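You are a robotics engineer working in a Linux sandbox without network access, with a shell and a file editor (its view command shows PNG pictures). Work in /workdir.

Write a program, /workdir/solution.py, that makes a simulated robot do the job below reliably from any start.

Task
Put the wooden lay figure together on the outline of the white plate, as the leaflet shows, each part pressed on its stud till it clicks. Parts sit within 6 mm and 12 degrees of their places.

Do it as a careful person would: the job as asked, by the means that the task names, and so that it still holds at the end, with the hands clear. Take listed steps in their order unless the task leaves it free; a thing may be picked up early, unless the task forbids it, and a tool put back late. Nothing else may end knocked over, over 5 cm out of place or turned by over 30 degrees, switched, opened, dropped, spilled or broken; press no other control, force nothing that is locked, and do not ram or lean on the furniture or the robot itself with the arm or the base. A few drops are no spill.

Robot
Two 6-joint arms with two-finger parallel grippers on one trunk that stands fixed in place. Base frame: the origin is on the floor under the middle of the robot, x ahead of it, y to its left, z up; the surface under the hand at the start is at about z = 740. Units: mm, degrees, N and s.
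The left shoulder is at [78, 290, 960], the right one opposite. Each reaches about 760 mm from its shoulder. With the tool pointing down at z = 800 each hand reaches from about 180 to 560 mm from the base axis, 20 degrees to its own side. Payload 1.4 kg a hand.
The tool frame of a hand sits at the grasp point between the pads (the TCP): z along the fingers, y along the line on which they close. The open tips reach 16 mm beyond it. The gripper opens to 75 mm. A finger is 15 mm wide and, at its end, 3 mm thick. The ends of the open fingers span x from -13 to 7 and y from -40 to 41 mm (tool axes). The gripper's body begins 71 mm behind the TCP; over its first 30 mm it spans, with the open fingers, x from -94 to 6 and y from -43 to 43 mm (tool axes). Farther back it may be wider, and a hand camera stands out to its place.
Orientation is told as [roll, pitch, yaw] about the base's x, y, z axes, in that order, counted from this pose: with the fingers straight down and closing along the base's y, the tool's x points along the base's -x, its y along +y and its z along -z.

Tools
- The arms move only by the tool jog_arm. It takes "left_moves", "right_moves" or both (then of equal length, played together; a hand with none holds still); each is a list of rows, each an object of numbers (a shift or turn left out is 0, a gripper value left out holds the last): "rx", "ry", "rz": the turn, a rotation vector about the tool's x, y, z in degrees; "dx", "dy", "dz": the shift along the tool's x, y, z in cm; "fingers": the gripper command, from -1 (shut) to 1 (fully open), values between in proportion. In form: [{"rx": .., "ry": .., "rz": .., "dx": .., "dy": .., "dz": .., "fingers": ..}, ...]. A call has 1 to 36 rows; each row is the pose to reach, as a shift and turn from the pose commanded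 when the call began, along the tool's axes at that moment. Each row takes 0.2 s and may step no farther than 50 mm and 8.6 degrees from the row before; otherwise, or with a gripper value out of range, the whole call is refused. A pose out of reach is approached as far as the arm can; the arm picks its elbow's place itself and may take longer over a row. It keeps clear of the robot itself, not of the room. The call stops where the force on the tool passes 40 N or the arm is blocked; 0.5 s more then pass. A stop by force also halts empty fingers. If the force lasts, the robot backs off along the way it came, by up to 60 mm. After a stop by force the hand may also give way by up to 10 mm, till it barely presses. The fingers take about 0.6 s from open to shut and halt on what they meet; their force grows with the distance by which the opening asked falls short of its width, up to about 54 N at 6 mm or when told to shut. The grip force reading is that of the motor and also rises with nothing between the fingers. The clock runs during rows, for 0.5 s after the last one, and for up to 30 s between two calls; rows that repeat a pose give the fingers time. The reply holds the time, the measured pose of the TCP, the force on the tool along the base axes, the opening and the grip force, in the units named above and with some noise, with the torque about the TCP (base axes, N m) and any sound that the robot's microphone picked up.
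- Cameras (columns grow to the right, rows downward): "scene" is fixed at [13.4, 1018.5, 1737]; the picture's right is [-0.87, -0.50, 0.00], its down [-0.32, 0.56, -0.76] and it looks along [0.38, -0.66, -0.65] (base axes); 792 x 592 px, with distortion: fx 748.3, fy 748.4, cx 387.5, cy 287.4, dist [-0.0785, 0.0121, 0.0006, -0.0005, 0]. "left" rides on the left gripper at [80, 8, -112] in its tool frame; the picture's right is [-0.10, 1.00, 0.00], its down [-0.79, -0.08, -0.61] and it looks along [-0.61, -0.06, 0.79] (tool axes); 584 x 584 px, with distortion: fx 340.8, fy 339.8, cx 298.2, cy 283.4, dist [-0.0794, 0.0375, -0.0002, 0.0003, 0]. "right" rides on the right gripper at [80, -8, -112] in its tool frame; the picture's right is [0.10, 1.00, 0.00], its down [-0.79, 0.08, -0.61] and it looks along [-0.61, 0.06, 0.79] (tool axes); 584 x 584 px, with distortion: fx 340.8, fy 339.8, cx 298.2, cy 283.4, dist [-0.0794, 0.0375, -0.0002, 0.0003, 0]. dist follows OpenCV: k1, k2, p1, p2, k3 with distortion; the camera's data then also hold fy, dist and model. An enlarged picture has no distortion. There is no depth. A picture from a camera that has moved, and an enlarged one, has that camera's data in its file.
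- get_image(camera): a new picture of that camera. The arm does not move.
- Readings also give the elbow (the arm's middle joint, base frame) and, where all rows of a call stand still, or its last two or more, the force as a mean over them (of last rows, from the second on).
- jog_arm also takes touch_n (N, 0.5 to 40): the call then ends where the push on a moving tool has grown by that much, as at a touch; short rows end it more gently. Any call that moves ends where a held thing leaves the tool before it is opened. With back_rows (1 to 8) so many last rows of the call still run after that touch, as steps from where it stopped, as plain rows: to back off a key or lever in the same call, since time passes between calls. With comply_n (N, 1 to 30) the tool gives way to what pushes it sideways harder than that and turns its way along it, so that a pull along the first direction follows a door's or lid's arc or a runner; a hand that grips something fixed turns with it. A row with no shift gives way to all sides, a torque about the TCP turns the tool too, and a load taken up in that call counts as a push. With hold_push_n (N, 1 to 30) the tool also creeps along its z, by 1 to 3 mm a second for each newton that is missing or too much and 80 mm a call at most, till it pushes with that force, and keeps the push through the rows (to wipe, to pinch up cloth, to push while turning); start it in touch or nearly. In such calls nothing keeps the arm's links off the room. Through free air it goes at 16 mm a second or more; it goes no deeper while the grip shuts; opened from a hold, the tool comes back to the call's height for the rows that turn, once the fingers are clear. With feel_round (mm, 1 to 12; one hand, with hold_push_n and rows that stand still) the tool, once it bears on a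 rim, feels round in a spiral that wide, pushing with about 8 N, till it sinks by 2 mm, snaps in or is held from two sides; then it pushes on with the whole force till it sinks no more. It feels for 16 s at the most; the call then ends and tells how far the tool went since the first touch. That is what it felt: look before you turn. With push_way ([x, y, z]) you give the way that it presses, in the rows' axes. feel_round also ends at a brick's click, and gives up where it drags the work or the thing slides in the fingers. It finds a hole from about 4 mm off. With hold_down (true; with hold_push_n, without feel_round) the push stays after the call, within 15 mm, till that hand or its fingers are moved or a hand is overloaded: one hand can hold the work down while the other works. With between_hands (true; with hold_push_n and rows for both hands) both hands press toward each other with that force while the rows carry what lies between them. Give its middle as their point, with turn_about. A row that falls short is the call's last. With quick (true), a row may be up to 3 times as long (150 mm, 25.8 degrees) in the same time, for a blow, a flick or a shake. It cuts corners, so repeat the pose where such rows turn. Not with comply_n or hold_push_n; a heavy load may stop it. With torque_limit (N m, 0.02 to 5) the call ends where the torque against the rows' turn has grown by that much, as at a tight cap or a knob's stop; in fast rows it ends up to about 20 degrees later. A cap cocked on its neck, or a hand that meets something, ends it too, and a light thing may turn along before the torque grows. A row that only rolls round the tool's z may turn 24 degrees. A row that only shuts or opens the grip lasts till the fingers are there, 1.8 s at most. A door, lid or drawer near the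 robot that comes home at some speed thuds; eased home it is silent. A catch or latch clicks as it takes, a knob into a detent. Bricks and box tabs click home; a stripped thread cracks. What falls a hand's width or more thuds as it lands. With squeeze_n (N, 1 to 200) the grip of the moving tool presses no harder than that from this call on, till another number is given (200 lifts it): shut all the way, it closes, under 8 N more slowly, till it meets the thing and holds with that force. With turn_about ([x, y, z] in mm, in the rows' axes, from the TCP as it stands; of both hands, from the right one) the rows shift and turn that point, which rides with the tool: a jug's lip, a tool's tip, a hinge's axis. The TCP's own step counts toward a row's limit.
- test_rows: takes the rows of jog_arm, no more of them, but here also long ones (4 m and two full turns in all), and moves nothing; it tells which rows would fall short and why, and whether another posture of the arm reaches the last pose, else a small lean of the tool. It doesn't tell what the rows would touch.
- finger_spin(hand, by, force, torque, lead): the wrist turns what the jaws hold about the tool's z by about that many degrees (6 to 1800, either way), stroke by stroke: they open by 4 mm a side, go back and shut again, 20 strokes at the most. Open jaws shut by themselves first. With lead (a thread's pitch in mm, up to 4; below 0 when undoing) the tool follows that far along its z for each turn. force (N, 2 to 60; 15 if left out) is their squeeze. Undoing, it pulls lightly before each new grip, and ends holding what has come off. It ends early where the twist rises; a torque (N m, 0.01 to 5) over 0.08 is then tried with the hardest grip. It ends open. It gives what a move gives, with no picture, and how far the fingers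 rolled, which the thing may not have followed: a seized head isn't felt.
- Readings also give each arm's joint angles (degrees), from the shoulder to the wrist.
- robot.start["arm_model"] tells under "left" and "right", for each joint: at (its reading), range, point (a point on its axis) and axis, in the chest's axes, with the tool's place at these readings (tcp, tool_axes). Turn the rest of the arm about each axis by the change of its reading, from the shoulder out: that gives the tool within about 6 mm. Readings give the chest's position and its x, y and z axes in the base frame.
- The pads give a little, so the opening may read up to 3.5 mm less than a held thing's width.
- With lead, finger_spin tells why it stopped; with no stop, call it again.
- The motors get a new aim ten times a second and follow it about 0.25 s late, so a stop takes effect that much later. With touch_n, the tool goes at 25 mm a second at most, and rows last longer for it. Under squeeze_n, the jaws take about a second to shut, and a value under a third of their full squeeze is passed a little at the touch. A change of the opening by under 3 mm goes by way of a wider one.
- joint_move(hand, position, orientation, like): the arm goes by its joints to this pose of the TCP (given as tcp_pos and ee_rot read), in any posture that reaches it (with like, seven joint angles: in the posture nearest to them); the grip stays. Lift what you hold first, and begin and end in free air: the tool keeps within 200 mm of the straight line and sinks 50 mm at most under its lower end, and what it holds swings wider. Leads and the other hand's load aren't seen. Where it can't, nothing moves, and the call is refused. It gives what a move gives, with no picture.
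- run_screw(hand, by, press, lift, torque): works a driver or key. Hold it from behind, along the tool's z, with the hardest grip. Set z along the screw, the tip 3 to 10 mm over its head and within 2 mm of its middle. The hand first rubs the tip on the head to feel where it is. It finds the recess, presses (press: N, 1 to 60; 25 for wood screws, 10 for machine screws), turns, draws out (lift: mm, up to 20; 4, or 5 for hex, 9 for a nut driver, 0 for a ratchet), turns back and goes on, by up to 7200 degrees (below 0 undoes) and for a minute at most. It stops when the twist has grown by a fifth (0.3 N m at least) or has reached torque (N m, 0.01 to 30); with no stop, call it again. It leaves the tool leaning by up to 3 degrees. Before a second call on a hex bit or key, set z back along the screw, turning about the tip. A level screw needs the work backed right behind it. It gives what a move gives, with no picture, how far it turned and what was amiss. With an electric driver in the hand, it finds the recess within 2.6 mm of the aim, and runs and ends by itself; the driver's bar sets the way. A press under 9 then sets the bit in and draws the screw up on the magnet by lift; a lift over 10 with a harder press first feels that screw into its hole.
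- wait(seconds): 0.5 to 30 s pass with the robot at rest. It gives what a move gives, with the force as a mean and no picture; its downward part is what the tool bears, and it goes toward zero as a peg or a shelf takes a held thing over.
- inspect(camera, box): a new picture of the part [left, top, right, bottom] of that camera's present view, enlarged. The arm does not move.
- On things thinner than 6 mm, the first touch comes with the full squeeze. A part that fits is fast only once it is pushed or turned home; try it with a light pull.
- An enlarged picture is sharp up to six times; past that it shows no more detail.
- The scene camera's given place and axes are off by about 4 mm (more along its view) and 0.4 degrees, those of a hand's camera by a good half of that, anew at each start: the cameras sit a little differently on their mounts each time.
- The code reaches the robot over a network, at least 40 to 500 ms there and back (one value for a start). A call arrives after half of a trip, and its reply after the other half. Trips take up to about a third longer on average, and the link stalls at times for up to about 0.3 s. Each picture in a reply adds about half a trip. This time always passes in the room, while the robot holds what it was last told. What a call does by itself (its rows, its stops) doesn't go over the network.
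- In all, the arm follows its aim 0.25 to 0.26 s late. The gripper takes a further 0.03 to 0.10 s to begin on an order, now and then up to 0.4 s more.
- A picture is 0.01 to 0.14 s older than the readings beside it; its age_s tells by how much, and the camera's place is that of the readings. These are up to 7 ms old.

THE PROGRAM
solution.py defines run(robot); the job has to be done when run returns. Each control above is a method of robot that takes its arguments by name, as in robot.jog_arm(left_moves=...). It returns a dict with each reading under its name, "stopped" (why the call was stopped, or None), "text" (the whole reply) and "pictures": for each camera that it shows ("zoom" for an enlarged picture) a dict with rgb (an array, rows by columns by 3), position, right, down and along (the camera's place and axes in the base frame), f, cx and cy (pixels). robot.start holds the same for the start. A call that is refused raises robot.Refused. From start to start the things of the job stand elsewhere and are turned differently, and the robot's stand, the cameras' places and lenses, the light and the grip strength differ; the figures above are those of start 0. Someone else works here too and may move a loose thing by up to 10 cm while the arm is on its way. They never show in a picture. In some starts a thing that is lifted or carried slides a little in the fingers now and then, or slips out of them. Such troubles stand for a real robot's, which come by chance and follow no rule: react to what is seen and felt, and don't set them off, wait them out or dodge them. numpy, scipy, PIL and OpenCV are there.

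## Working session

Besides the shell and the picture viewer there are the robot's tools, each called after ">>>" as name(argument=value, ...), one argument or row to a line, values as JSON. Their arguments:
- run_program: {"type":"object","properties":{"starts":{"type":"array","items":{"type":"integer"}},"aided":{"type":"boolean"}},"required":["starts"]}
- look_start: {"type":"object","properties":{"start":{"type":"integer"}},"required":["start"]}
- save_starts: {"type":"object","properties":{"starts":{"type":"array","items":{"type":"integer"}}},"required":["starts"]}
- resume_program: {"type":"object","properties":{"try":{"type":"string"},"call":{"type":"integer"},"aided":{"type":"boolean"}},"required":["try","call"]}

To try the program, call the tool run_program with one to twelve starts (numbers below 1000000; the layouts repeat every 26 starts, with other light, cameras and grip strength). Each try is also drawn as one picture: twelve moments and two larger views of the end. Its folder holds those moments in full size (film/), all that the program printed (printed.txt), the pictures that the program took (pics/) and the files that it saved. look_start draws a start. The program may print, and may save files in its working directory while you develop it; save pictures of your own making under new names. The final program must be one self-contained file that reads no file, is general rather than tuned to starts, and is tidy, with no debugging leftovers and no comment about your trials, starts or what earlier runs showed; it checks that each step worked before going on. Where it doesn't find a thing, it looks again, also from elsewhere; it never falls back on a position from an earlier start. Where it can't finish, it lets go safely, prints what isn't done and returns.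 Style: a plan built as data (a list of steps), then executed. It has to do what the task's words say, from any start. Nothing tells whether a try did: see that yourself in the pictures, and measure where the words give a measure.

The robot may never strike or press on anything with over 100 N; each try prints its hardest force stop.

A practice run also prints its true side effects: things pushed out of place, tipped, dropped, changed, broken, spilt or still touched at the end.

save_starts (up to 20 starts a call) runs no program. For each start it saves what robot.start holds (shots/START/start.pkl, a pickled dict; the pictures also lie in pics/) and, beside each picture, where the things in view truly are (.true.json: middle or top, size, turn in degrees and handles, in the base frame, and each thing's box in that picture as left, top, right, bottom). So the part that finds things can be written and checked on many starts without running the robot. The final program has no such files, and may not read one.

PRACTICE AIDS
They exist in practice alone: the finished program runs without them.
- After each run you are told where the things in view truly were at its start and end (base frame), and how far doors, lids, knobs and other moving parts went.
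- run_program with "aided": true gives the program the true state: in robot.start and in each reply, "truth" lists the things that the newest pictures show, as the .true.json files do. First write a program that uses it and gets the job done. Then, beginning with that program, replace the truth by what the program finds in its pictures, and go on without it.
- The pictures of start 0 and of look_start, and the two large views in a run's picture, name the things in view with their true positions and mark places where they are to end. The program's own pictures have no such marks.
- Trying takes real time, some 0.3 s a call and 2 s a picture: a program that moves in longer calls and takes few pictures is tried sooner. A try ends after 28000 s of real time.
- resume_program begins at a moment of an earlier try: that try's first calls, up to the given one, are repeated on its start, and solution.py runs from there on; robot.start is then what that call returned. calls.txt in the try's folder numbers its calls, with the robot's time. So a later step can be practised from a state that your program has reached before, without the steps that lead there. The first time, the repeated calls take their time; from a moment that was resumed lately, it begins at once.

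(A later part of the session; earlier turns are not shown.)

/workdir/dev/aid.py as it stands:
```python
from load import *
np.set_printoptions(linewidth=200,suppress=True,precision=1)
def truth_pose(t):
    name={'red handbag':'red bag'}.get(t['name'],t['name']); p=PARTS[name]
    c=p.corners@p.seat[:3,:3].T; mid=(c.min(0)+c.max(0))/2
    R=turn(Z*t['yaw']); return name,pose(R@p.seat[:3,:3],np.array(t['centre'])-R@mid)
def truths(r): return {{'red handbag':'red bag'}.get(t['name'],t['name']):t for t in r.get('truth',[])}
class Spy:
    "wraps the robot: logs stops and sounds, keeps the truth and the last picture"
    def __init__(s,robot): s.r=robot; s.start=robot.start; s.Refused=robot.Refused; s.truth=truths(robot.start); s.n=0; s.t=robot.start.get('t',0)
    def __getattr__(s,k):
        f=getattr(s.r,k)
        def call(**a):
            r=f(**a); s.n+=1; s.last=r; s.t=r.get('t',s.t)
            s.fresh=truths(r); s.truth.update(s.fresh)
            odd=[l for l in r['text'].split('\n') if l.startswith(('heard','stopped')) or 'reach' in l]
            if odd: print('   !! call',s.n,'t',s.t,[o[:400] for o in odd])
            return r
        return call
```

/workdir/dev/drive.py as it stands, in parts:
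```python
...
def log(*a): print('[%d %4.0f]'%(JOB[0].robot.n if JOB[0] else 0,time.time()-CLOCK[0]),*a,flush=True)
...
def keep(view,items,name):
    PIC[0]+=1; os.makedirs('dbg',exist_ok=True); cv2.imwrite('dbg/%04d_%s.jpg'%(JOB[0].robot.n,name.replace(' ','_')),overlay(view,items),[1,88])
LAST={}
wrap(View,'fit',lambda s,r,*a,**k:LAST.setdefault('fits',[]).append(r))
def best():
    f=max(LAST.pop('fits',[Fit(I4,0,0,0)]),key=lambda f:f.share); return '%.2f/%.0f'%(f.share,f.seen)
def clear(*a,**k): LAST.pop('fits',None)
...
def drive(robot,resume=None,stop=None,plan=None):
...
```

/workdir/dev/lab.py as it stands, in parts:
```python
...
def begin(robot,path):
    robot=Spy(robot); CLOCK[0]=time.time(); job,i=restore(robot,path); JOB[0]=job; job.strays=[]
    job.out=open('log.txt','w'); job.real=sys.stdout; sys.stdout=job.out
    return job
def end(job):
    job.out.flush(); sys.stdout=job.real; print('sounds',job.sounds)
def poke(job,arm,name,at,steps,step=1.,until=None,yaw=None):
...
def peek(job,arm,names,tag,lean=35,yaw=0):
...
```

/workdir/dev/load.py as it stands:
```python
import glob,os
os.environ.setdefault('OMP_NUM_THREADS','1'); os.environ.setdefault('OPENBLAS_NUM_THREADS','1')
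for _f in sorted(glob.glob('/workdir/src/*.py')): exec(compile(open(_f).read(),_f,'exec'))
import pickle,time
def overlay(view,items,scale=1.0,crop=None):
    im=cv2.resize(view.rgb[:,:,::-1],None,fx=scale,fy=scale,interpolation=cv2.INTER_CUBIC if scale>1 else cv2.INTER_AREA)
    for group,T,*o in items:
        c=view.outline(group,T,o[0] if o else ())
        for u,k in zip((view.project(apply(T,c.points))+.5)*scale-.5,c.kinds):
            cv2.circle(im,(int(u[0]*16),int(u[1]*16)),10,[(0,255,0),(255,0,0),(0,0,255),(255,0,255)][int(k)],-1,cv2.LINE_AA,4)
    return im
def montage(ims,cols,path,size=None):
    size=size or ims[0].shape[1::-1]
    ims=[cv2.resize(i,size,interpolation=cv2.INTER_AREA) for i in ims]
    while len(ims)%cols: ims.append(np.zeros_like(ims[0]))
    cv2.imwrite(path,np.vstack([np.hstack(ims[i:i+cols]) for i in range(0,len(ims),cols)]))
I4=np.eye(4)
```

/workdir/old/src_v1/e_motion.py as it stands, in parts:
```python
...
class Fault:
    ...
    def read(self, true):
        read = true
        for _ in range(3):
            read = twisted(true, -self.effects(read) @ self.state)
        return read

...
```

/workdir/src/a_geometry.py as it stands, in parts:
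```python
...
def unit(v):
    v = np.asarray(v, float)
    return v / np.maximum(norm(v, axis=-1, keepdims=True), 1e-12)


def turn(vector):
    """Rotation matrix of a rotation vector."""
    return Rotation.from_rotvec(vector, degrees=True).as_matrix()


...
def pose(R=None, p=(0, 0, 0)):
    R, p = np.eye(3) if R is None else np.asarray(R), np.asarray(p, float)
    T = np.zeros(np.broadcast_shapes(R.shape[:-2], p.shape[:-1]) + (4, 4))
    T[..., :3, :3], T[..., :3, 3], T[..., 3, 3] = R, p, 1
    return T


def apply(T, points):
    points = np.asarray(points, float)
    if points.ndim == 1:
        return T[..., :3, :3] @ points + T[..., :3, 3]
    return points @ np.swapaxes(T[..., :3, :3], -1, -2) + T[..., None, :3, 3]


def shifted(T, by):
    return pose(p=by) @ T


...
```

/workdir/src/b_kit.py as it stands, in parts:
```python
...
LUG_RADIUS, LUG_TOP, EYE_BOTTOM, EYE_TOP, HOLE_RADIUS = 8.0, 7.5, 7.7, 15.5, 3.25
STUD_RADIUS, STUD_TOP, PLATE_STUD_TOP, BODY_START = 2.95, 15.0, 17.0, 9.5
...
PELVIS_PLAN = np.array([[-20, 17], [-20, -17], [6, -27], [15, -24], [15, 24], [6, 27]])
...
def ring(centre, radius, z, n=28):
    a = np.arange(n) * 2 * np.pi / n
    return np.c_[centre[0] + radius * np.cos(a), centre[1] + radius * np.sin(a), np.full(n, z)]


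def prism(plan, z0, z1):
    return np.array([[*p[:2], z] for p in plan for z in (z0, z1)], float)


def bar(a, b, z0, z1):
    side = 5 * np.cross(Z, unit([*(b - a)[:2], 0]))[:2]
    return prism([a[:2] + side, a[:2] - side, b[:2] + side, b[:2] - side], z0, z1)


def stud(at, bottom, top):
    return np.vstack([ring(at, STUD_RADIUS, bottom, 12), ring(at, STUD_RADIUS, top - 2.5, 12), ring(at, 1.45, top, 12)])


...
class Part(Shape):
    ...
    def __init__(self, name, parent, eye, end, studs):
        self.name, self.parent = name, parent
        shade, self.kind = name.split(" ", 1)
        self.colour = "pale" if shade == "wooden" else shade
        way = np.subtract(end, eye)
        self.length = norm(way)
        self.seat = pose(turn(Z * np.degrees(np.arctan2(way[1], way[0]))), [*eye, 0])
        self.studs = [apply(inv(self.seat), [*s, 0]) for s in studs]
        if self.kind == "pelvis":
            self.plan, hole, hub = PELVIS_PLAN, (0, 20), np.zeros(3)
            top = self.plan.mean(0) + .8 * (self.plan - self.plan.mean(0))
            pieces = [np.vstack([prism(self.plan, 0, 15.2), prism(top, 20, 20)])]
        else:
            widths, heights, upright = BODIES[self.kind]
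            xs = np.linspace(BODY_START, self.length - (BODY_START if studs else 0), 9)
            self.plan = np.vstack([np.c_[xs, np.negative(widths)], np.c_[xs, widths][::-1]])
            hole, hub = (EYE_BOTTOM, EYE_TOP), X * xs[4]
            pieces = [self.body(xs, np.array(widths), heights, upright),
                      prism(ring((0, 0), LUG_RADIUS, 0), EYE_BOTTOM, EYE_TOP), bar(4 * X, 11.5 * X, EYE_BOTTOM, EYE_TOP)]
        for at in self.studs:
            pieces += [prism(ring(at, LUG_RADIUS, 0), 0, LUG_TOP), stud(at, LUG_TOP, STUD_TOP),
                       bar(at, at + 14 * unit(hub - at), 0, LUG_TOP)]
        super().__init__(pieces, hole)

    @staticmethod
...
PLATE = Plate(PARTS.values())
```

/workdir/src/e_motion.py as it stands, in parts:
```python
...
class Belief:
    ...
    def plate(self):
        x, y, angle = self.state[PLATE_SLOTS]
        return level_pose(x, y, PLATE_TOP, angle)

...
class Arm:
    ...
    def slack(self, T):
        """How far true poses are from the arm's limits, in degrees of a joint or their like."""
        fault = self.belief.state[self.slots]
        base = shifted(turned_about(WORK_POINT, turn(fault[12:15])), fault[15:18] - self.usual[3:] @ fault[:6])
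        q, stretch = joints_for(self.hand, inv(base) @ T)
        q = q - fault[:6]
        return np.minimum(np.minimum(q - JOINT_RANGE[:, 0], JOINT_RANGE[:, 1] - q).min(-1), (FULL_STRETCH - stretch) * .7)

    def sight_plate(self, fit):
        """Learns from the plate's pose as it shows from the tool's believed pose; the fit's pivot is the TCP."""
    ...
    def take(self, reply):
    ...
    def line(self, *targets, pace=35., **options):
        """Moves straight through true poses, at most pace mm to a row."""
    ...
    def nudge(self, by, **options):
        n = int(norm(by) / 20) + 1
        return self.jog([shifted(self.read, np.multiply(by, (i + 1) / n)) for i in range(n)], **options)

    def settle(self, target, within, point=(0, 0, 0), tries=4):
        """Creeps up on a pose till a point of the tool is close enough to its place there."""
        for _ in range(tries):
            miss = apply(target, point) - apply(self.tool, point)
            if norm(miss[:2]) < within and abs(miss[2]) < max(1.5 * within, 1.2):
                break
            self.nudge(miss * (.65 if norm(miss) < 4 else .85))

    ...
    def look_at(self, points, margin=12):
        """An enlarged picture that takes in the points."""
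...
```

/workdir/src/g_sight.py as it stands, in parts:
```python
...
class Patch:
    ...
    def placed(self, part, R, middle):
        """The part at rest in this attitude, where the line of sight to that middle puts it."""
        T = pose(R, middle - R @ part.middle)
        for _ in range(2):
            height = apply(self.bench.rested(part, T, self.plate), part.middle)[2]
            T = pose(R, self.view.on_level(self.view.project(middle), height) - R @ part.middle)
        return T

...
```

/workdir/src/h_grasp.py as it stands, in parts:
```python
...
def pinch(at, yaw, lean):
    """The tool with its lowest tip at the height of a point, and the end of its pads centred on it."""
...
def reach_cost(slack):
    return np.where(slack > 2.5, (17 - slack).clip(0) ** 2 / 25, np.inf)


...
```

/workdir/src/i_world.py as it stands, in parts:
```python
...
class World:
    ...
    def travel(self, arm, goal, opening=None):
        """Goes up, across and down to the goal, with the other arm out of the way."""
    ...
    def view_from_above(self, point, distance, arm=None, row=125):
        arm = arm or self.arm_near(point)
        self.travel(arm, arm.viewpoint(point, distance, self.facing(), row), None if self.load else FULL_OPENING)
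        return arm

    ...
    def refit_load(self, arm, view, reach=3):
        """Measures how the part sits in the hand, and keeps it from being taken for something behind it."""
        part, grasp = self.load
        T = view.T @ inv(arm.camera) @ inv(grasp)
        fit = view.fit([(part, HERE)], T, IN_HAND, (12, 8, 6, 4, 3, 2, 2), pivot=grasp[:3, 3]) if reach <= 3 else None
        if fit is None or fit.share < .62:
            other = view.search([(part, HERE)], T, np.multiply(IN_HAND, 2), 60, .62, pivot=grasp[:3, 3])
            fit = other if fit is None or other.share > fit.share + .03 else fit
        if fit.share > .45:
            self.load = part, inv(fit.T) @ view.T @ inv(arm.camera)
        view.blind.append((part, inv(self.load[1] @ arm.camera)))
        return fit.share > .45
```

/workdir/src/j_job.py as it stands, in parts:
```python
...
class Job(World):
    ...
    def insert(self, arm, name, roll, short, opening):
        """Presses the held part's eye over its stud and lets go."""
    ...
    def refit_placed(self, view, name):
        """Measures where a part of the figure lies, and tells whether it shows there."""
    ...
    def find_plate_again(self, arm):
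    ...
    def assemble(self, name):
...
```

View /workdir/tmp/m.jpg

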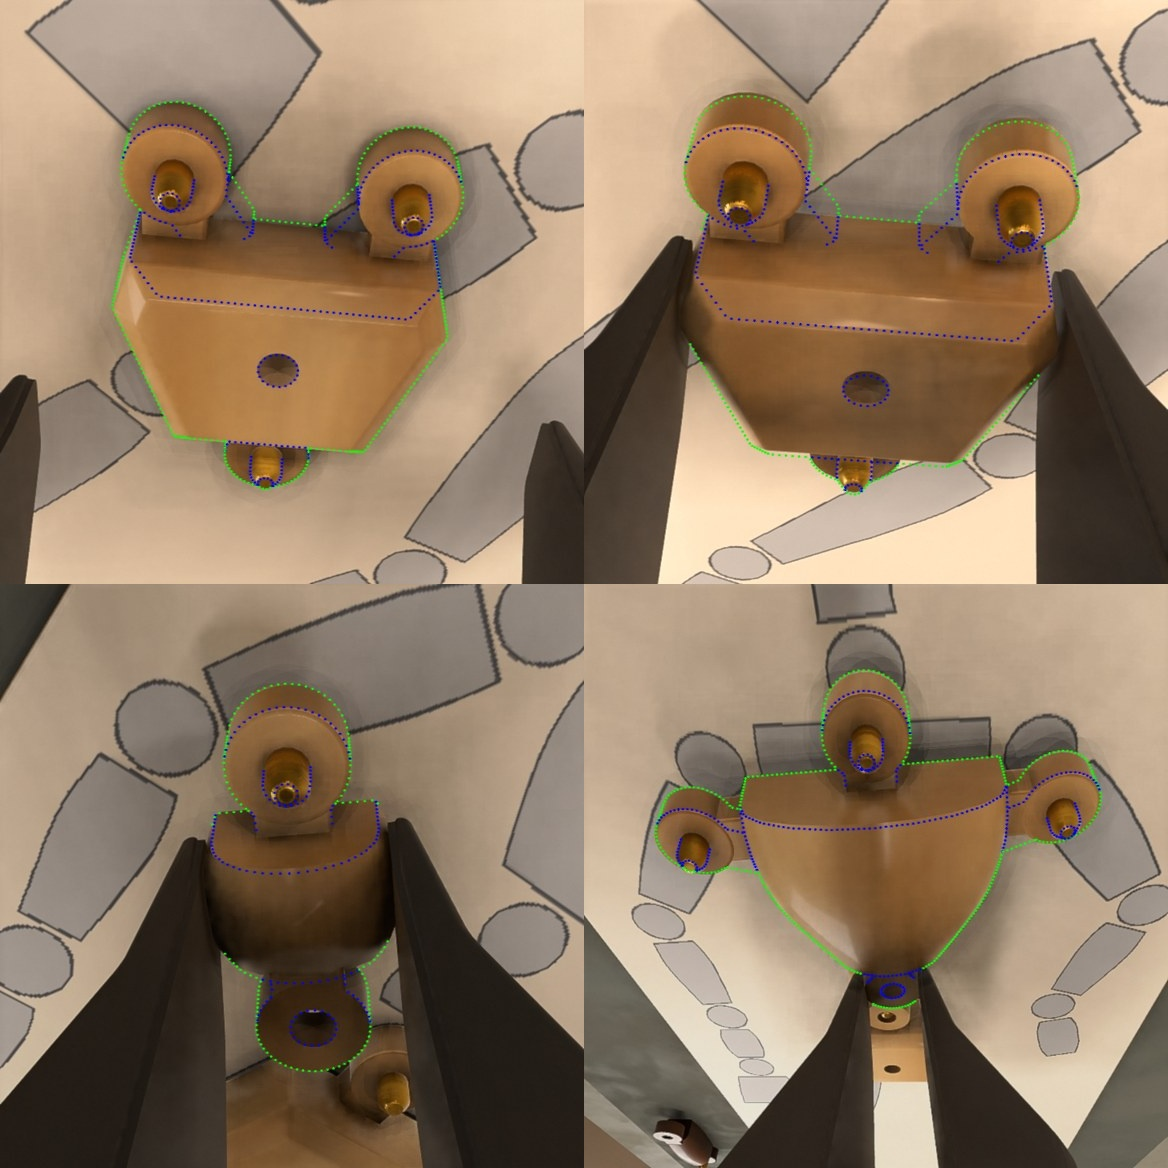

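```bash
cd /workdir; ls runs/021_start8/pics | head -20; cat runs/021_start8/pics/$(ls runs/021_start8/pics | grep json | tail -1); python - <<'EOF'
s=open('src/b_kit.py').read()
s=s.replace("""            self.plan, hole, hub = PELVIS_PLAN, (0, 20), np.zeros(3)
""","""            self.plan, hole = PELVIS_PLAN, (0, 20)
""")
s=s.replace("""            hole, hub = (EYE_BOTTOM, EYE_TOP), X * xs[4]
""","""            hole = EYE_BOTTOM, EYE_TOP
""")
s=s.replace("""        for at in self.studs:
            pieces += [prism(ring(at, LUG_RADIUS, 0), 0, LUG_TOP), stud(at, LUG_TOP, STUD_TOP),
                       bar(at, at + 14 * unit(hub - at), 0, LUG_TOP)]
""","""        for at in self.studs:
            inwards = -np.sign(at[1]) * Y if abs(at[1]) > 30 else -np.sign(at[0]) * X
            pieces += [prism(ring(at, LUG_RADIUS, 0), 0, LUG_TOP), stud(at, LUG_TOP, STUD_TOP),
                       bar(at, at + 16 * inwards, 0, LUG_TOP)]
""")
open('src/b_kit.py','w').write(s)
s=open('dev/drive.py').read()
s=s.replace("""overlay(view,items),[1,88])
""","""overlay(view,items),[1,88])
    nm=lambda sh:getattr(sh,'name','plate' if sh is PLATE else 'gripper')
    with open('fits.pkl','ab') as f: pickle.dump(dict(n=JOB[0].robot.n,tag=name,f=view.f,centre=view.centre,cam=view.T,width=JOB[0].busy and JOB[0].busy.width,blind=[(nm(a),b) for a,b in view.blind],
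        group=[(nm(a),b) for a,b in items[0][0]],T=items[0][1],others=[(nm(a),b) for a,b in (items[0][2] if len(items[0])>2 else [])],png=cv2.imencode('.jpg',view.rgb[:,:,::-1],[1,97])[1]),f)
""")
open('dev/drive.py','w').write(s)
EOF
sed -i 's/fit.share > .45/fit.share > .38/' src/i_world.py
```

```text
204_zoom.json
204_zoom.png
207_zoom.json
207_zoom.png
211_zoom.json
211_zoom.png
216_zoom.json
216_zoom.png
218_zoom.json
218_zoom.png
223_zoom.json
223_zoom.png
226_zoom.json
226_zoom.png
232_zoom.json
232_zoom.png
{"position": [357.0, -6.0, 902.2], "right": [0.6125, 0.7906, -0.0011], "down": [0.5315, -0.4108, 0.7408], "along": [0.5851, -0.4543, -0.6717], "f": 986.5, "cx": 307.5, "cy": 397.3, "age_s": 0.036}
```

>>> resume_program(
  try="018_start8",
  call=169,
  aided=true,
)

```text
start 8: the program ran to its end; ended at 568 s after 186 calls; force stops 0; side effects: none; picture: runs/022_start8/film.png
truly, at the start (base frame, mm): wooden pelvis middle [517.0, -426.0, 759.0], turned 16.0 degrees; wooden waist middle [433.0, -337.0, 758.0], turned -16.0 degrees; wooden chest middle [562.0, 310.0, 760.0], turned -179.0 degrees; wooden neck middle [496.0, 441.0, 757.0], turned 67.0 degrees; wooden head middle [345.0, 313.0, 760.0], turned 34.0 degrees; pale thigh middle [419.0, 421.0, 759.0], turned 141.0 degrees; pale shin middle [352.0, 86.0, 758.0], turned -177.0 degrees; pale foot middle [297.0, 398.0, 757.0], turned -169.0 degrees; pale upper arm middle [577.0, 412.0, 758.0], turned -159.0 degrees; pale forearm middle [345.0, 25.0, 757.0], turned 38.0 degrees; pale hand middle [352.0, 145.0, 757.0], turned -180.0 degrees; dark thigh middle [365.0, -220.0, 759.0], turned 74.0 degrees; dark shin middle [263.0, -341.0, 749.0], turned -87.0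 degrees; dark foot middle [360.0, -45.0, 757.0], turned 164.0 degrees; dark upper arm middle [352.0, -105.0, 758.0], turned 141.0 degrees; dark forearm middle [628.0, -323.0, 757.0], turned 82.0 degrees
truly, at the end (base frame, mm): wooden pelvis middle [468.0, 4.0, 768.0], turned -88.0 degrees; wooden waist middle [468.0, 49.0, 768.0], turned -89.0 degrees; wooden head middle [345.0, 313.0, 760.0], turned 34.0 degrees; pale thigh middle [419.0, 421.0, 759.0], turned 141.0 degrees; pale shin middle [323.0, -521.0, 749.0], turned 71.0 degrees; pale foot middle [297.0, 398.0, 757.0], turned -169.0 degrees; pale upper arm middle [577.0, 412.0, 758.0], turned -159.0 degrees; pale forearm middle [375.0, 508.0, 748.0], turned 17.0 degrees; pale hand middle [312.0, 232.0, 757.0], turned 89.0 degrees; dark thigh middle [393.0, -561.0, 750.0], turned -153.0 degrees; dark shin middle [263.0, -341.0, 749.0], turned -87.0 degrees; dark foot middle [527.0, -310.0, 757.0], turned -151.0 degrees; dark upper arm middle [326.0, -143.0, 758.0], turned -129.0 degrees; dark forearm middle [628.0, -323.0, 757.0], turned 82.0 degrees; dark hand middle [406.0, -459.0, 757.0], turned 88.0 degrees; red handbag middle [341.0, -406.0, 757.0], turned -7.0 degrees
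sounds ['snap', 'snap']
```

```bash
cd /workdir; d=$(ls -d runs/* | tail -1); echo $d; grep -v "load True\|sight . True" $d/log.txt | cut -c1-150
```

```text
runs/022_start8
[172    5]    spot cost 1.0 [ 458. -101.  758.]
[172    5]  plan wooden pelvis right at [ 520. -429.  750.] tilt 0 tip [3.9 0.  3.5] lean -0 w 54.0 open 70.0 cost 0.0 slack 16 staged
[175   16]    refit wooden pelvis 0.83/572 [-0.1  0.5  0.   0.4 -0.   0.9]
[179   24]    grip 0.0 -> 53.1 [ 0.5 -0.7  1.4]
[181   29]    spot cost 1.4 [ 475. -101.  758.]
[185   45]    grip 63.0 -> 62.7 [-1.7 -1.   0.2]
[187   50]    refit wooden pelvis 0.71/560 [-0.1 -0.5 -0.  -0.4 -0.1  1.5]
[187   50]  plan wooden pelvis right at [ 476. -102.  760.] tilt 0 tip [ 6.5 -0.   4.4] lean 10 w 54.0 open 70.0 cost 0.1 slack 26 direct
[190   58]    refit wooden pelvis 0.68/566 [-0.   0.4 -0.  -0.3 -0.3 -0.5]
[194   65]    grip 0.0 -> 53.3 [-0.3 -0.2  1.1]
[196   71]  insert wooden pelvis right (np.int64(0), np.float64(0.0), np.float64(63.0)) slack 22
[201   87]      nudge [ 0.3  1.4 -5. ] eye [-0.1  0.1  0.   0.4 -1.9 20. ] F [0.2 0.1 0.1]
[202   89]      nudge [-0.3  1.2 -0.6] eye [-0.1  0.1  0.1 -0.1 -0.4 18.9] F [ 0.1 -0.1 -0.3]
[204   93]      nudge [0.6 0.3 0.2] eye [-0.  -0.1  0.1  1.1  0.9 18.4] F [-3.  -1.7 -0.8]
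[205   94]      nudge [-0.7 -0.6  0.4] eye [-0.  -0.1  0.1  1.2  1.  18.6] F [-1.7 -2.5  0.9]
[206   96]      nudge [-0.8 -0.6  0.3] eye [-0.2  0.   0.1  0.4  0.8 18.4] F [1.5 1.  0.1]
[207   98]      nudge [-0.2 -0.5  0.4] eye [-0.4  0.3  0.1 -1.4 -1.2 16.5] F [ 1.7  1.9 -0.7]
[209  102]      nudge [2.5 0.8 3. ] eye [-0.1 -0.2  0.   2.   1.1 21.7] F [-1.1 -1.2  0.4]
[210  103]      nudge [-1.3 -0.7 -1.7] eye [-0.3  0.2  0.1 -0.3  0.4 19.1] F [ 1.2  0.6 -0.2]
[212  107]      nudge [ 0.9 -0.4  0.1] eye [-0.2  0.1  0.   0.9 -0.3 19.3] F [-1.5 -0.6 -0.3]
[213  109]      nudge [-0.6  0.2 -0.2] eye [-0.2  0.1  0.1  0.7  0.1 19.4] F [-0.3 -0.6 -0.4]
[214  110]      nudge [-0.5 -0.  -0.3] eye [-0.4  0.4  0.1 -1.4 -1.2 17.5] F [ 3.4  2.2 -0.6]
[215  112]      nudge [0.9 0.8 1. ] eye [-0.2  0.   0.1  0.9  0.2 19.8] F [-2.  -0.6 -1.1]
[216  113]      nudge [ -0.5  -0.1 -19.8] eye [-0.3 -0.1 -0.   1.7 -0.5  3.1] F [0.1 0.  0.1]
[217  116]      nudge [-0.  -0.  -1.6] eye [-0.3 -0.1 -0.   1.4 -0.5  1.1] F [-1.4 -1.3  0.2]
[218  118]      nudge [-0.  -0.  -1.6] eye [-0.3  0.  -0.   1.3 -0.5  0.7] F [-1.5 -0.5  2.6]
   !! call 219 t 371.2 ['heard: snap']
[219  121]      nudge [-0.  -0.  -1.6] eye [-0.3  0.   0.1  0.8  0.2 -0.1] F [0.7 0.1 5.4]
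[220  123]    grip 63.0 -> 62.9 [-0.2 -0.6  1.3]
[221  125]  inserted True joints 1 of 1
[222  127]    placed wooden pelvis True 0.68/581 [-0.  -0.2 -0. ] off [0.2 0.1]
[222  128]    spot cost 1.6 [420.  52. 758.]
[222  128]  plan wooden waist right at [ 450. -347.  751.] tilt 0 tip [20.1 -0.   3. ] lean -0 w 26.0 open 42.0 cost 0.0 slack 47 staged
[224  135]    refit wooden waist 0.75/356 [ 0.2  0.4  0.1 -0.1  1.5 -0.5]
[229  143]    grip 0.0 -> 24.7 [1.6 0.4 1.9]
[231  149]    spot cost 3.5 [420.  52. 758.]
[235  165]    grip 35.0 -> 34.8 [-0.6 -0.9  2. ]
[237  170]    refit wooden waist 0.69/355 [ 0.4  0.5  0.1 -0.5  0.8  1.7]
[237  170]  plan wooden waist left at [420.  52. 760.] tilt 1 tip [20.1 -0.   3. ] lean -0 w 26.0 open 42.0 cost 0.0 slack 41 direct
[240  180]    refit wooden waist 0.73/354 [-0.4 -0.3  0.  -0.5  0.4 -0.7]
[244  186]    grip 0.0 -> 24.7 [-0.3  0.6 -0.4]
[246  191]  insert wooden waist left (np.int64(0), np.float64(0.0), np.float64(35.0)) slack 29
[248  199]    placed wooden pelvis True 0.66/85 [ 1.  -0.6 -0.3] off [0.9 1. ]
[251  206]      nudge [ 0.1 -0.3 -2.2] eye [-0.  -0.4  0.2 -0.7 -0.7 11.9] F [-0.3  0.7  0.3]
[252  207]      nudge [ 0.5  0.4 -1.7] eye [-0.  -0.5  0.2 -0.3 -0.9 11.9] F [-1.5  1.6  1.3]
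[253  209]      nudge [ 0.2  0.6 -1.7] eye [-0.1 -0.4  0.2  0.8 -0.2 10.3] F [-1.9  1.1  0.4]
[254  210]      nudge [-0.5  0.1 -0.6] eye [-0.  -0.5  0.2  0.2 -0.3  8.8] F [ 1.2 -0.3  0.1]
[256  214]      nudge [-0.4  0.2  0. ] eye [-0.1 -0.1  0.1 -1.  -0.2  8.5] F [ 1.3 -0.3  0.2]
[257  216]      nudge [0.7 0.1 0.5] eye [-0.3 -0.4  0.   0.  -1.6 10.1] F [-1.5 -0.3  0.6]
[258  218]      nudge [ 0.   1.  -0.5] eye [-0.2 -0.2  0.1 -0.8 -0.4  7.9] F [ 1.8 -0.7  0.2]
[259  219]      nudge [0.6 0.3 0.9] eye [-0.2 -0.2  0.1 -0.1  0.4  8. ] F [ 0.9 -1.5  0.1]
[261  223]      nudge [-0.  -0.2 -7.8] eye [ 0.  -0.6  0.1 -0.4 -0.5  3.3] F [ 0.7 -0.6 -0.4]
[262  226]      nudge [-0.  -0.  -1.6] eye [ 0.  -0.6 -0.  -0.6 -0.6  2.4] F [-0.1  0.8  1.3]
[263  228]      nudge [-0.  -0.  -1.6] eye [ 0.1 -0.5  0.1 -0.1 -0.2  1.2] F [-1.2  1.   3. ]
   !! call 264 t 445.3 ['heard: snap']
[264  231]      nudge [-0.  -0.  -1.6] eye [-0.  -0.7  0.1  0.6 -0.   0.2] F [ 2.3 -3.3  6.7]
[265  235]    grip 35.0 -> 34.7 [ 0.9 -2.2  3.5]
[266  237]  inserted True joints 2 of 2
[267  240]    placed wooden waist True 0.71/352 [-0.1  0.1  0.8] off [0.7 1.5]
[267  240] peek low 816.5146617692124 slack 73.69514613084287
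[275  256] POKE wooden waist (36, 0) F0 [0.2 0.2 0.3]
[276  257]    poke 0 tip [-1.2 -0.5  3.6] F [-0.1 -1.  -0.2]
[277  258]    poke 1 tip [-0.8 -0.   1.6] F [1.  0.3 1.1]
[278  260]    poke 2 tip [-1.1  0.3  0.2] F [-3.6  1.7  0.5]
[279  262]    poke 3 tip [-1.2 -0.2  0.4] F [ 2.4 -2.7  4.2]
[280  265]    poke 4 tip [-1.2  0.1  0.1] F [ 3.5 -1.8  5.4]
[281  267]    poke 5 tip [-1.2  0.2 -0.2] F [ 1.5 -1.8  7. ]
[282  269]    poke 6 tip [-1.4  0.4 -1. ] F [-2.1  1.1  5.3]
[283  272]    poke 7 tip [-1.4  0.1 -1. ] F [0.  0.5 6.8]
[284  274]    poke 8 tip [-1.5  0.3 -1.2] F [ 2.4 -1.6  9.9]
[285  277]    poke 9 tip [-1.5  0.5 -1.5] F [ 2.8 -1.9 11.2]
[286  280]    poke 10 tip [-1.4  0.8 -2.1] F [-2.4 -0.2 11.5]
[287  282]    poke 11 tip [-1.4  1.  -2.2] F [-0.1 -0.1 11.8]
[288  285]    poke 12 tip [-1.6  0.7 -2.3] F [-0.5 -0.4 12. ]
[296  301] POKE wooden pelvis (25, 18) F0 [ 0.2  0.9 -0.3]
[297  302]    poke 0 tip [ 0.1 -0.4  1.4] F [-1.1  1.5  0.8]
[298  303]    poke 1 tip [-0.2  0.1  0.1] F [ 0.  -0.3  2. ]
[299  305]    poke 2 tip [ 0.9 -0.7  1.2] F [-1.1  1.2  0.1]
[300  306]    poke 3 tip [ 1.1 -1.1  0.8] F [-2.6  1.7  0.7]
[301  307]    poke 4 tip [ 0.8 -0.6 -0.3] F [-2.4  1.6  0.3]
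[302  308]    poke 5 tip [ 0.6 -0.9 -0.5] F [-2.7  1.3  0.1]
[303  311]    poke 6 tip [ 0.5 -1.1 -0.7] F [-2.6  1.8  1.9]
[304  314]    poke 7 tip [ 0.8 -1.4 -1. ] F [-0.8 -0.1  3.8]
[305  316]    poke 8 tip [ 1.8 -0.2 -1.3] F [ 1.7 -1.   6.9]
[306  319]    poke 9 tip [ 1.7 -0.1 -1.5] F [ 1.3 -2.   8.9]
[307  321]    poke 10 tip [ 1.8 -0.1 -1.6] F [ 0.5 -2.1  8. ]
[308  324]    poke 11 tip [ 1.8 -0.  -1.9] F [ 0.9 -0.8 11. ]
[309  326]    poke 12 tip [ 1.8  0.2 -2.2] F [ 0.9 -2.1 11.5]
[315  338] POKE wooden waist (15, 0) F0 [ 0.3 -0.5  0.3]
[316  339]    poke 0 tip [0.5 0.1 3.4] F [-0.8  0.1 -0.1]
[317  341]    poke 1 tip [0.2 0.6 1.9] F [ 0.6 -0.2  0.4]
[318  342]    poke 2 tip [0.4 0.  1.7] F [-2.   2.   0.7]
[319  343]    poke 3 tip [0.3 0.5 0.4] F [-3.4  1.6  1. ]
[320  344]    poke 4 tip [ 1.4  0.2 -0.1] F [ 1.5 -2.7  4.2]
[321  346]    poke 5 tip [ 1.3  0.4 -0.4] F [ 2.7 -2.7  5. ]
[322  349]    poke 6 tip [ 1.2  0.5 -0.6] F [ 3.5 -1.6  6.5]
[323  351]    poke 7 tip [ 1.2  0.6 -0.9] F [ 3.7 -3.5  7. ]
[324  354]    poke 8 tip [ 1.2  0.6 -0.9] F [ 3.1 -3.5  7.6]
[325  357]    poke 9 tip [ 1.3  0.5 -1.4] F [ 1.9 -2.7  8.4]
[326  359]    poke 10 tip [ 1.2  0.6 -1.6] F [ 2.3 -3.  10.8]
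[327  362]    poke 11 tip [ 0.7  0.3 -1.9] F [ 1.  -1.4  9.8]
[328  364]    poke 12 tip [ 0.5  0.2 -2. ] F [ 1.5 -2.8 13.5]
[333  374] POKE wooden pelvis (-9, 0) F0 [-0.2  0.6  0.7]
[334  375]    poke 0 tip [-0.1 -0.8  2.9] F [-0.2  0.1 -0.5]
[335  376]    poke 1 tip [ 0.  -0.4  1.8] F [0.2 0.6 0.3]
[336  378]    poke 2 tip [ 0.  -0.3  1.7] F [ 0.7 -0.5  0.4]
[337  379]    poke 3 tip [-0.4 -0.   0.2] F [ 0.8 -0.1  0.6]
[338  381]    poke 4 tip [-0.6 -0.4 -0.1] F [ 2.4 -0.2  5.6]
[339  384]    poke 5 tip [-1.  -0.7 -0.2] F [ 2.8 -1.1  6.3]
[340  387]    poke 6 tip [-0.9 -0.6 -0.4] F [ 2.8 -0.6  6.7]
[341  389]    poke 7 tip [-1.1 -0.5 -0.8] F [ 2.9 -0.6  8. ]
[342  392]    poke 8 tip [-1.2 -0.7 -1.5] F [-2.2  1.6  5.9]
[343  395]    poke 9 tip [-1.2 -0.7 -1.8] F [0.2 1.7 8.9]
[344  398]    poke 10 tip [-1.2 -0.8 -1.8] F [0.5 0.5 7.9]
[345  401]    poke 11 tip [-1.  -0.1 -1.9] F [-2.4  1.5  8.3]
[346  404]    poke 12 tip [-1.4 -0.6 -2.1] F [ 2.  -0.5 11.9]
[347  407]    poke 13 tip [-1.5 -0.6 -2.4] F [ 2.7  0.2 14.1]
[348  410]    poke 14 tip [-1.6 -0.9 -2.9] F [-1.2  3.4 13.1]
[349  412]    poke 15 tip [-1.7 -1.  -3. ] F [-1.8  3.1 13.6]
[350  415] peek low 816.5146617692124 slack 74.13767329531181
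```

View /workdir/runs/022_start8/peek_a.jpg

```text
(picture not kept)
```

```bash
cd /workdir; cat >> dev/lab.py <<'EOF'
def shove(job,arm,name,at,way,steps,until='pop'):
    "fingertips beside a point of the part (part frame), then sideways"
    T=job.plate@job.placed[name]; way=unit(way); yaw=np.degrees(np.arctan2(way[1],way[0]))+90
    tips=np.array([T@pinch(np.array(at)-way*6,yaw+y,l) for y in (0,180) for l in (0,10,20,30)])
    cost=3*(1-tips[:,2,2]**2)+reach_cost(arm.slack(tips)); local=inv(job.plate)@tips[cost.argmin()]
    job.travel(arm,shifted(job.plate@local,30*Z),0); job.sight_plate(arm,arm.look_at(apply(T,ring((0,0),60,0)),20),6,.5)
    target=job.plate@local; arm.line(target,pace=8); arm.settle(target,.8,FINGER_TIP*Z)
    n=len(job.sounds); log('SHOVE',name,at,'F0',arm.force); w=T[:3,:3]@way
    for i in range(steps):
        arm.nudge(w); log('   shove',i,'tip %.1f F %.1f'%((apply(arm.tool,16*Z)-apply(target,16*Z))@w,arm.force@w))
        if until in job.sounds[n:]: break
    arm.nudge(-5*w); arm.nudge(30*Z)
def remeasure(job,arm):
    job.view_from_above(job.plate[:3,3]+30*Y,200,arm,150); v=arm.look_at(apply(job.plate,ring((-30,0),90,0)),0); job.sight_plate(arm,v,6,2)
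    for n in job.placed: job.refit_placed(v,n)
EOF
cat > solution.py <<'EOF'
import sys; sys.path.insert(0,'/workdir/dev')
from lab import *
def run(robot):
    job=begin(robot,'/workdir/runs/018_start8/ck/03_0169.pkl'); arm=job.arms[0]; P,W='wooden pelvis','wooden waist'
    try:
        job.find_plate_again(arm)
        job.assemble(P); job.assemble(W); arm=job.arms[0]
        shove(job,arm,W,(36,8,3),(0,-1,0),12); remeasure(job,arm)
        peek(job,arm,[P,W],'a',35,-20)
        poke(job,arm,W,(15,0),11,1.,'snap')
        poke(job,arm,P,(-9,0),11,1.,'snap')
        shove(job,arm,P,(25,26,3),(0,-1,0),12); remeasure(job,arm)
        peek(job,arm,[P,W],'b',35,-20)
        poke(job,arm,P,(-9,0),11,1.,'snap')
        poke(job,arm,W,(15,0),11,1.,'snap')
        peek(job,arm,[P,W],'c',35,-20)
    except Exception: traceback.print_exc(file=job.out)
    end(job)
EOF
```

```text
(no output)
```

>>> resume_program(
  try="018_start8",
  call=169,
  aided=true,
)

```text
start 8: the program ran to its end; ended at 650 s after 242 calls; force stops 0; side effects: none; picture: runs/023_start8/film.png
truly, at the start (base frame, mm): wooden pelvis middle [517.0, -426.0, 759.0], turned 16.0 degrees; wooden waist middle [433.0, -337.0, 758.0], turned -16.0 degrees; wooden chest middle [562.0, 310.0, 760.0], turned -179.0 degrees; wooden neck middle [496.0, 441.0, 757.0], turned 67.0 degrees; wooden head middle [345.0, 313.0, 760.0], turned 34.0 degrees; pale thigh middle [419.0, 421.0, 759.0], turned 141.0 degrees; pale shin middle [352.0, 86.0, 758.0], turned -177.0 degrees; pale foot middle [297.0, 398.0, 757.0], turned -169.0 degrees; pale upper arm middle [577.0, 412.0, 758.0], turned -159.0 degrees; pale forearm middle [345.0, 25.0, 757.0], turned 38.0 degrees; pale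 hand middle [352.0, 145.0, 757.0], turned -180.0 degrees; dark thigh middle [365.0, -220.0, 759.0], turned 74.0 degrees; dark shin middle [263.0, -341.0, 749.0], turned -87.0 degrees; dark foot middle [360.0, -45.0, 757.0], turned 164.0 degrees; dark upper arm middle [352.0, -105.0, 758.0], turned 141.0 degrees; dark forearm middle [628.0, -323.0, 757.0], turned 82.0 degrees
truly, at the end (base frame, mm): wooden pelvis middle [468.0, 4.0, 768.0], turned -88.0 degrees; wooden waist middle [469.0, 49.0, 768.0], turned -93.0 degrees; wooden chest middle [562.0, 310.0, 760.0], turned -179.0 degrees; wooden head middle [345.0, 313.0, 760.0], turned 34.0 degrees; pale thigh middle [419.0, 421.0, 759.0], turned 141.0 degrees; pale shin middle [323.0, -521.0, 749.0], turned 71.0 degrees; pale foot middle [297.0, 398.0, 757.0], turned -169.0 degrees; pale upper arm middle [577.0, 412.0, 758.0], turned -159.0 degrees; pale forearm middle [375.0, 508.0, 748.0], turned 17.0 degrees; pale hand middle [312.0, 232.0, 757.0], turned 89.0 degrees; dark thigh middle [393.0, -561.0, 750.0], turned -153.0 degrees; dark shin middle [263.0, -341.0, 749.0], turned -87.0 degrees; dark foot middle [527.0, -310.0, 757.0], turned -151.0 degrees; dark upper arm middle [326.0, -143.0, 758.0], turned -129.0 degrees; dark forearm middle [628.0, -323.0, 757.0], turned 82.0 degrees; dark hand middle [406.0, -459.0, 757.0], turned 88.0 degrees
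sounds ['snap', 'snap', 'pop', 'snap', 'pop', 'snap']
```

```bash
cd /workdir; d=$(ls -d runs/* | tail -1); echo $d; grep -v "load True\|sight . True\|nudge\|spot\|plan\|refit\|grip" $d/log.txt | cut -c1-120; python -c "
import sys; sys.path.insert(0,'dev')
from load import *
montage([cv2.imread(f) for f in sorted(glob.glob('$d/peek_?.jpg'))],1,'tmp/m.jpg',(900,450))"
```

```text
runs/023_start8
[198   75]  insert wooden pelvis left (np.int64(0), np.float64(0.0), np.float64(63.0)) slack 25
   !! call 209 t 357.0 ['heard: snap']
[211  104]  inserted True joints 1 of 1
[212  106]    placed wooden pelvis True 0.73/492 [ 0.   0.4 -0.1] off [0.4 0.1]
[238  174]  insert wooden waist left (np.int64(0), np.float64(0.0), np.float64(35.0)) slack 31
[240  181]    placed wooden pelvis True 0.68/79 [ 1.2 -1.2 -0.3] off [0.9 1.1]
   !! call 260 t 439.8 ['heard: snap, pop']
[264  235]  inserted True joints 1 of 2
[265  237]    placed wooden waist True 0.61/346 [-0.2  0.7  0.9] off [0.6 2.2]
[278  260]  pressed wooden waist left joints 1 of 2
   !! call 288 t 478.4 ['heard: snap']
[289  280]  pressed wooden pelvis left joints 2 of 2
[296  297] SHOVE wooden waist (36, 8, 3) F0 [-1.7  1.7  2.2]
[297  299]    shove 0 tip -0.7 F -2.9
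[298  301]    shove 1 tip -0.5 F -2.3
[299  303]    shove 2 tip -0.3 F -3.5
[300  307]    shove 3 tip -0.3 F -3.2
[301  309]    shove 4 tip -0.3 F -3.8
   !! call 302 t 499.6 ['heard: pop']
[302  311]    shove 5 tip 1.1 F -3.7
   !! call 303 t 500.8 ['heard: snap']
[307  323]    placed wooden pelvis True 0.67/496 [-1.   0.9  0.2] off [0.2 0. ]
[307  323]    placed wooden waist True 0.80/308 [-2.6  0.1  0.4] off [1.9 4.8]
[307  323] peek low 816.5146617692124 slack 74.18661433608993
[315  339] POKE wooden waist (15, 0) F0 [-3.   1.5 -0.4]
[316  340]    poke 0 tip [ 0.1 -0.3  1.6] F [-3.5  1.7  1. ]
[317  341]    poke 1 tip [1.3 0.  0.6] F [-0.7 -0.2  0.2]
[318  342]    poke 2 tip [0.8 0.3 0.2] F [ 1.3 -2.   2.2]
[319  345]    poke 3 tip [ 0.8  0.4 -0.1] F [-2.8  1.2  0.9]
[320  348]    poke 4 tip [ 0.8  0.1 -0.4] F [-0.7 -0.7  1.8]
[321  350]    poke 5 tip [ 0.9  0.3 -0.9] F [0.6 0.8 4.6]
[322  352]    poke 6 tip [ 1.   0.4 -1.2] F [ 1.2 -1.8  6.6]
[323  355]    poke 7 tip [ 0.9  0.6 -1.5] F [ 3.3 -2.6 10.1]
[324  357]    poke 8 tip [ 0.9  0.6 -1.5] F [ 1.7 -1.7  8.5]
[325  359]    poke 9 tip [ 0.6  0.6 -1.6] F [ 1.8 -2.9 12.3]
[326  361]    poke 10 tip [ 0.6  0.7 -1.9] F [ 1.4 -3.  11.3]
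[334  376] POKE wooden pelvis (-9, 0) F0 [ 3.2 -1.6  0.2]
[335  378]    poke 0 tip [-1.   0.4  0.5] F [ 0.4  0.4 -0.2]
[336  381]    poke 1 tip [-1.   0.4  0.6] F [ 0.9 -0.6  0.4]
[337  382]    poke 2 tip [ 1.  -0.8  1.7] F [-2.9  1.7 -0.4]
[338  383]    poke 3 tip [ 1.1 -0.4  1.1] F [-1.5  0.7  0. ]
[339  385]    poke 4 tip [ 0.6 -0.1 -0.3] F [ 3.5 -1.1  3.8]
[340  388]    poke 5 tip [ 0.1 -0.7 -0.3] F [ 3.7 -1.8  5.8]
[341  391]    poke 6 tip [ 0.  -0.7 -0.3] F [ 2.9 -1.1  6.1]
[342  394]    poke 7 tip [ 0.6 -0.1 -0.7] F [-0.9  1.5  3.7]
[343  397]    poke 8 tip [-0.3 -0.9 -1.1] F [ 1.9 -0.3  7.7]
[344  399]    poke 9 tip [-0.3 -0.9 -1.1] F [ 2.4 -1.3  7.3]
[345  402]    poke 10 tip [-0.  -0.4 -1.5] F [-1.2  0.4  6.1]
[351  414] SHOVE wooden pelvis (25, 26, 3) F0 [ 1.3 -0.6  0.1]
[352  416]    shove 0 tip 1.4 F -2.7
[353  418]    shove 1 tip 1.9 F -2.6
[354  420]    shove 2 tip 2.0 F -2.3
[355  423]    shove 3 tip 2.9 F -2.4
[356  425]    shove 4 tip 3.7 F -2.5
[357  427]    shove 5 tip 4.8 F -3.0
[358  430]    shove 6 tip 4.9 F -3.6
[359  432]    shove 7 tip 5.0 F -4.1
[360  434]    shove 8 tip 5.2 F -3.7
[361  438]    shove 9 tip 5.1 F -4.1
[362  440]    shove 10 tip 5.2 F -4.2
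[363  442]    shove 11 tip 5.4 F -4.4
[368  454]    placed wooden pelvis True 0.68/492 [-0.   0.  -0.1] off [0.3 0. ]
[368  454]    placed wooden waist True 0.80/312 [0.1 0.  0. ] off [1.8 4.7]
[368  454] peek low 816.5146617692124 slack 73.83495109205869
[375  467] POKE wooden pelvis (-9, 0) F0 [ 3.4 -2.2  0.1]
[376  468]    poke 0 tip [ 0.2 -0.3  2.8] F [-1.9  0.6  0. ]
[377  469]    poke 1 tip [ 2.2 -2.1  6.3] F [-1.3 -0.2  1.4]
[378  471]    poke 2 tip [ 1.  -1.3  3.6] F [ 1.1 -0.2 -0.4]
[379  472]    poke 3 tip [ 0.9 -1.3  2.9] F [-0.4 -0.1  1.3]
[380  473]    poke 4 tip [ 0.8 -0.6  1.2] F [ 1.5 -0.9  0. ]
[381  474]    poke 5 tip [ 0.9 -0.7  0.7] F [-1.2  0.8  0.6]
[382  476]    poke 6 tip [ 0.9 -0.9 -0.1] F [ 2.9 -1.2  3.1]
[383  478]    poke 7 tip [ 0.8 -1.  -0.2] F [ 1.3 -0.5  2.9]
[384  482]    poke 8 tip [ 0.4 -1.4 -0.6] F [ 3.1 -1.5  6.6]
[385  485]    poke 9 tip [ 0.2 -1.6 -0.8] F [ 2.8 -2.   7.3]
[386  488]    poke 10 tip [ 0.2 -1.6 -0.8] F [ 2.8 -1.2  6.7]
[394  504] POKE wooden waist (15, 0) F0 [-1.   1.1 -1.6]
[395  505]    poke 0 tip [-0.3 -0.1  2.1] F [ 2.1 -1.3 -0.1]
[396  506]    poke 1 tip [ 0.  -1.2  2. ] F [ 2.  -1.6  1.2]
[397  507]    poke 2 tip [ 0.6 -1.8  1. ] F [-3.9  2.4  0. ]
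[398  509]    poke 3 tip [ 0.9 -1.6 -0.2] F [ 1.9 -0.1  0.3]
[399  511]    poke 4 tip [ 0.9 -1.6 -0.4] F [ 1.9 -1.6  2. ]
[400  513]    poke 5 tip [ 0.8 -1.7 -0.5] F [ 1.4 -1.6  4.4]
[401  516]    poke 6 tip [ 1.  -1.2 -0.8] F [-0.5 -0.7  5.3]
[402  519]    poke 7 tip [ 0.9 -1.4 -0.8] F [ 2.  -2.9  6.3]
[403  521]    poke 8 tip [ 0.9 -1.3 -0.9] F [ 2.5 -1.8  6.7]
[404  523]    poke 9 tip [ 1.  -1.1 -1.2] F [ 0.3 -0.4  6.4]
[405  526]    poke 10 tip [ 1.  -1.  -1.5] F [-0.4  0.   7.3]
[406  528] peek low 816.5146617692124 slack 73.92155625590293
```

View /workdir/tmp/m.jpg

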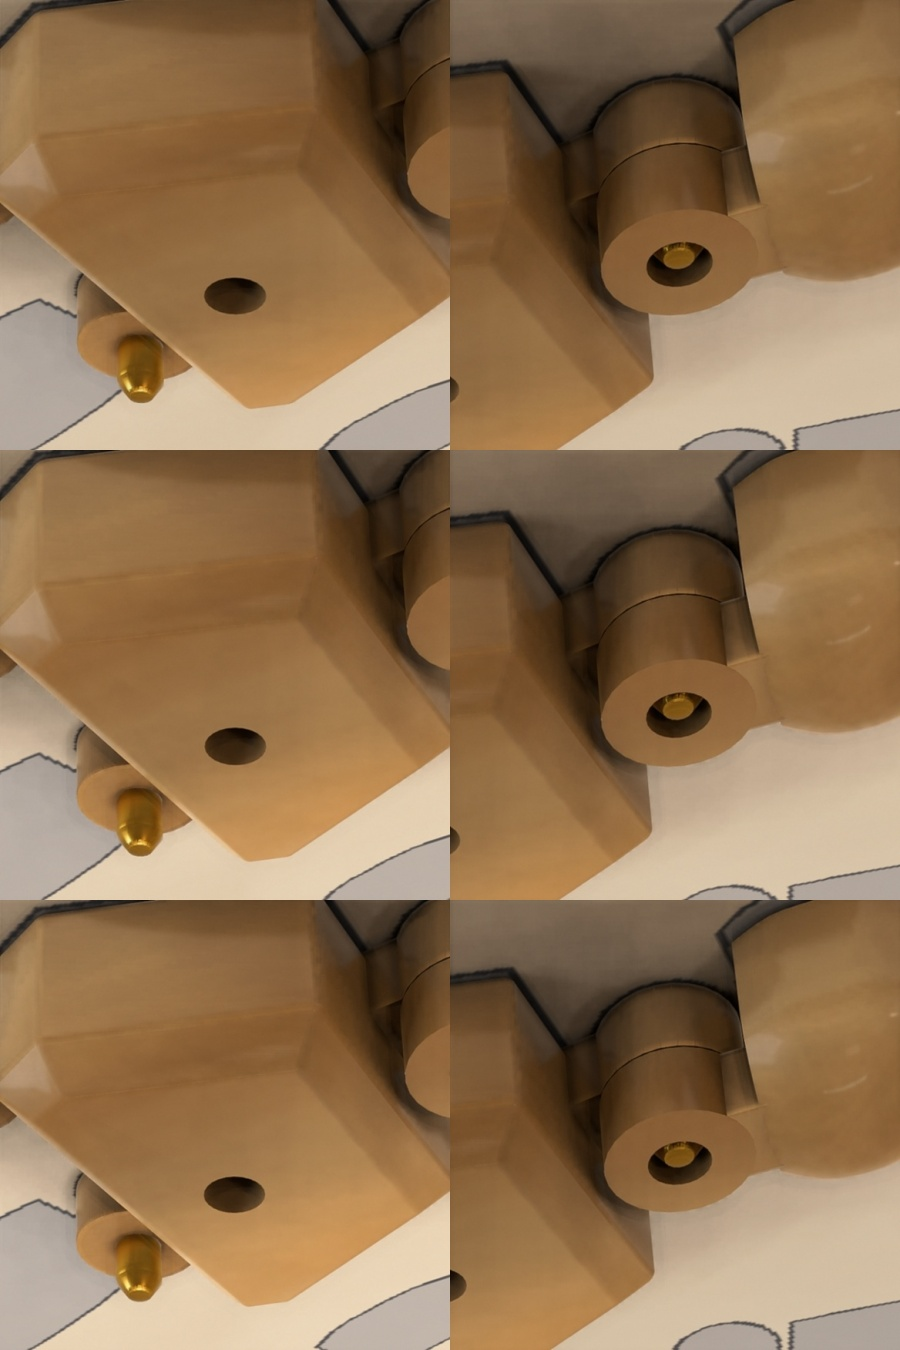

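```bash
cd /workdir; cat > solution.py <<'EOF'
import sys; sys.path.insert(0,'/workdir/dev')
from lab import *
def run(robot):
    job=Job(robot); rng=np.random.default_rng(1); arms=job.arms; data=[]
    def both(steps):
        mv={}
        for a in arms:
            rows=[]
            for s in steps:
                d=a.read[:3,:3].T@(np.array(s)*[1,SIDE[a.hand],1])/10; rows.append(dict(dx=float(d[0]),dy=float(d[1]),dz=float(d[2])))
            mv[a.hand+'_moves']=rows
        r=robot.jog_arm(**mv)
        for a in arms: a.take(r)
        return np.array([apply(a.read,[0,0,16.])*[1,SIDE[a.hand],1] for a in arms])
    for a,yaw,lean in zip(arms,(-20,50),(10,0)):
        a.line(pose(turn(yaw*Z)@turn(-lean*Y)@DOWN,[450,130*SIDE[a.hand],850]))
    variants={'plain':lambda d:[d],
      'up8':lambda d:[d+8*Z,d+8*Z,d+4*Z,d],
      'diag':lambda d:[d+[-3,-4,8],d+[-3,-4,8],d+[-1.5,-2,4],d],
      'side':lambda d:[d+[-3,-4,9],d+[-3,-4,9],d+6*Z,d+3*Z,d],
      'slow':lambda d:[d+[-3,-4,9],d+[-3,-4,9],d+[-1.5,-2,7],d+5*Z,d+3.5*Z,d+2*Z,d+1*Z,d+.4*Z,d],
      'ramp':lambda d:[d*k/5 for k in range(1,6)]}
    for name,f in variants.items():
        cmd=np.zeros(3); rec=[]
        for i in range(12):
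            new=rng.uniform(-1.2,1.2,3); p=both(f(new-cmd)); cmd=new; q=None
            if i%3==2:
                q=both([-2*Z,-4*Z,-6*Z]); cmd=cmd-6*Z; both([6*Z]); cmd=cmd+6*Z; both(f(0*Z))
            rec.append((new,p,q))
        e=np.array([p-n for n,p,q in rec]); dr=np.array([q-p for n,p,q in rec if q is not None])
        np.set_printoptions(precision=2)
        print(name,'sd',e.std(0).ravel(),'drift',dr.mean(0).ravel(),'+-',dr.std(0).ravel())
EOF
```

```text
(no output)
```

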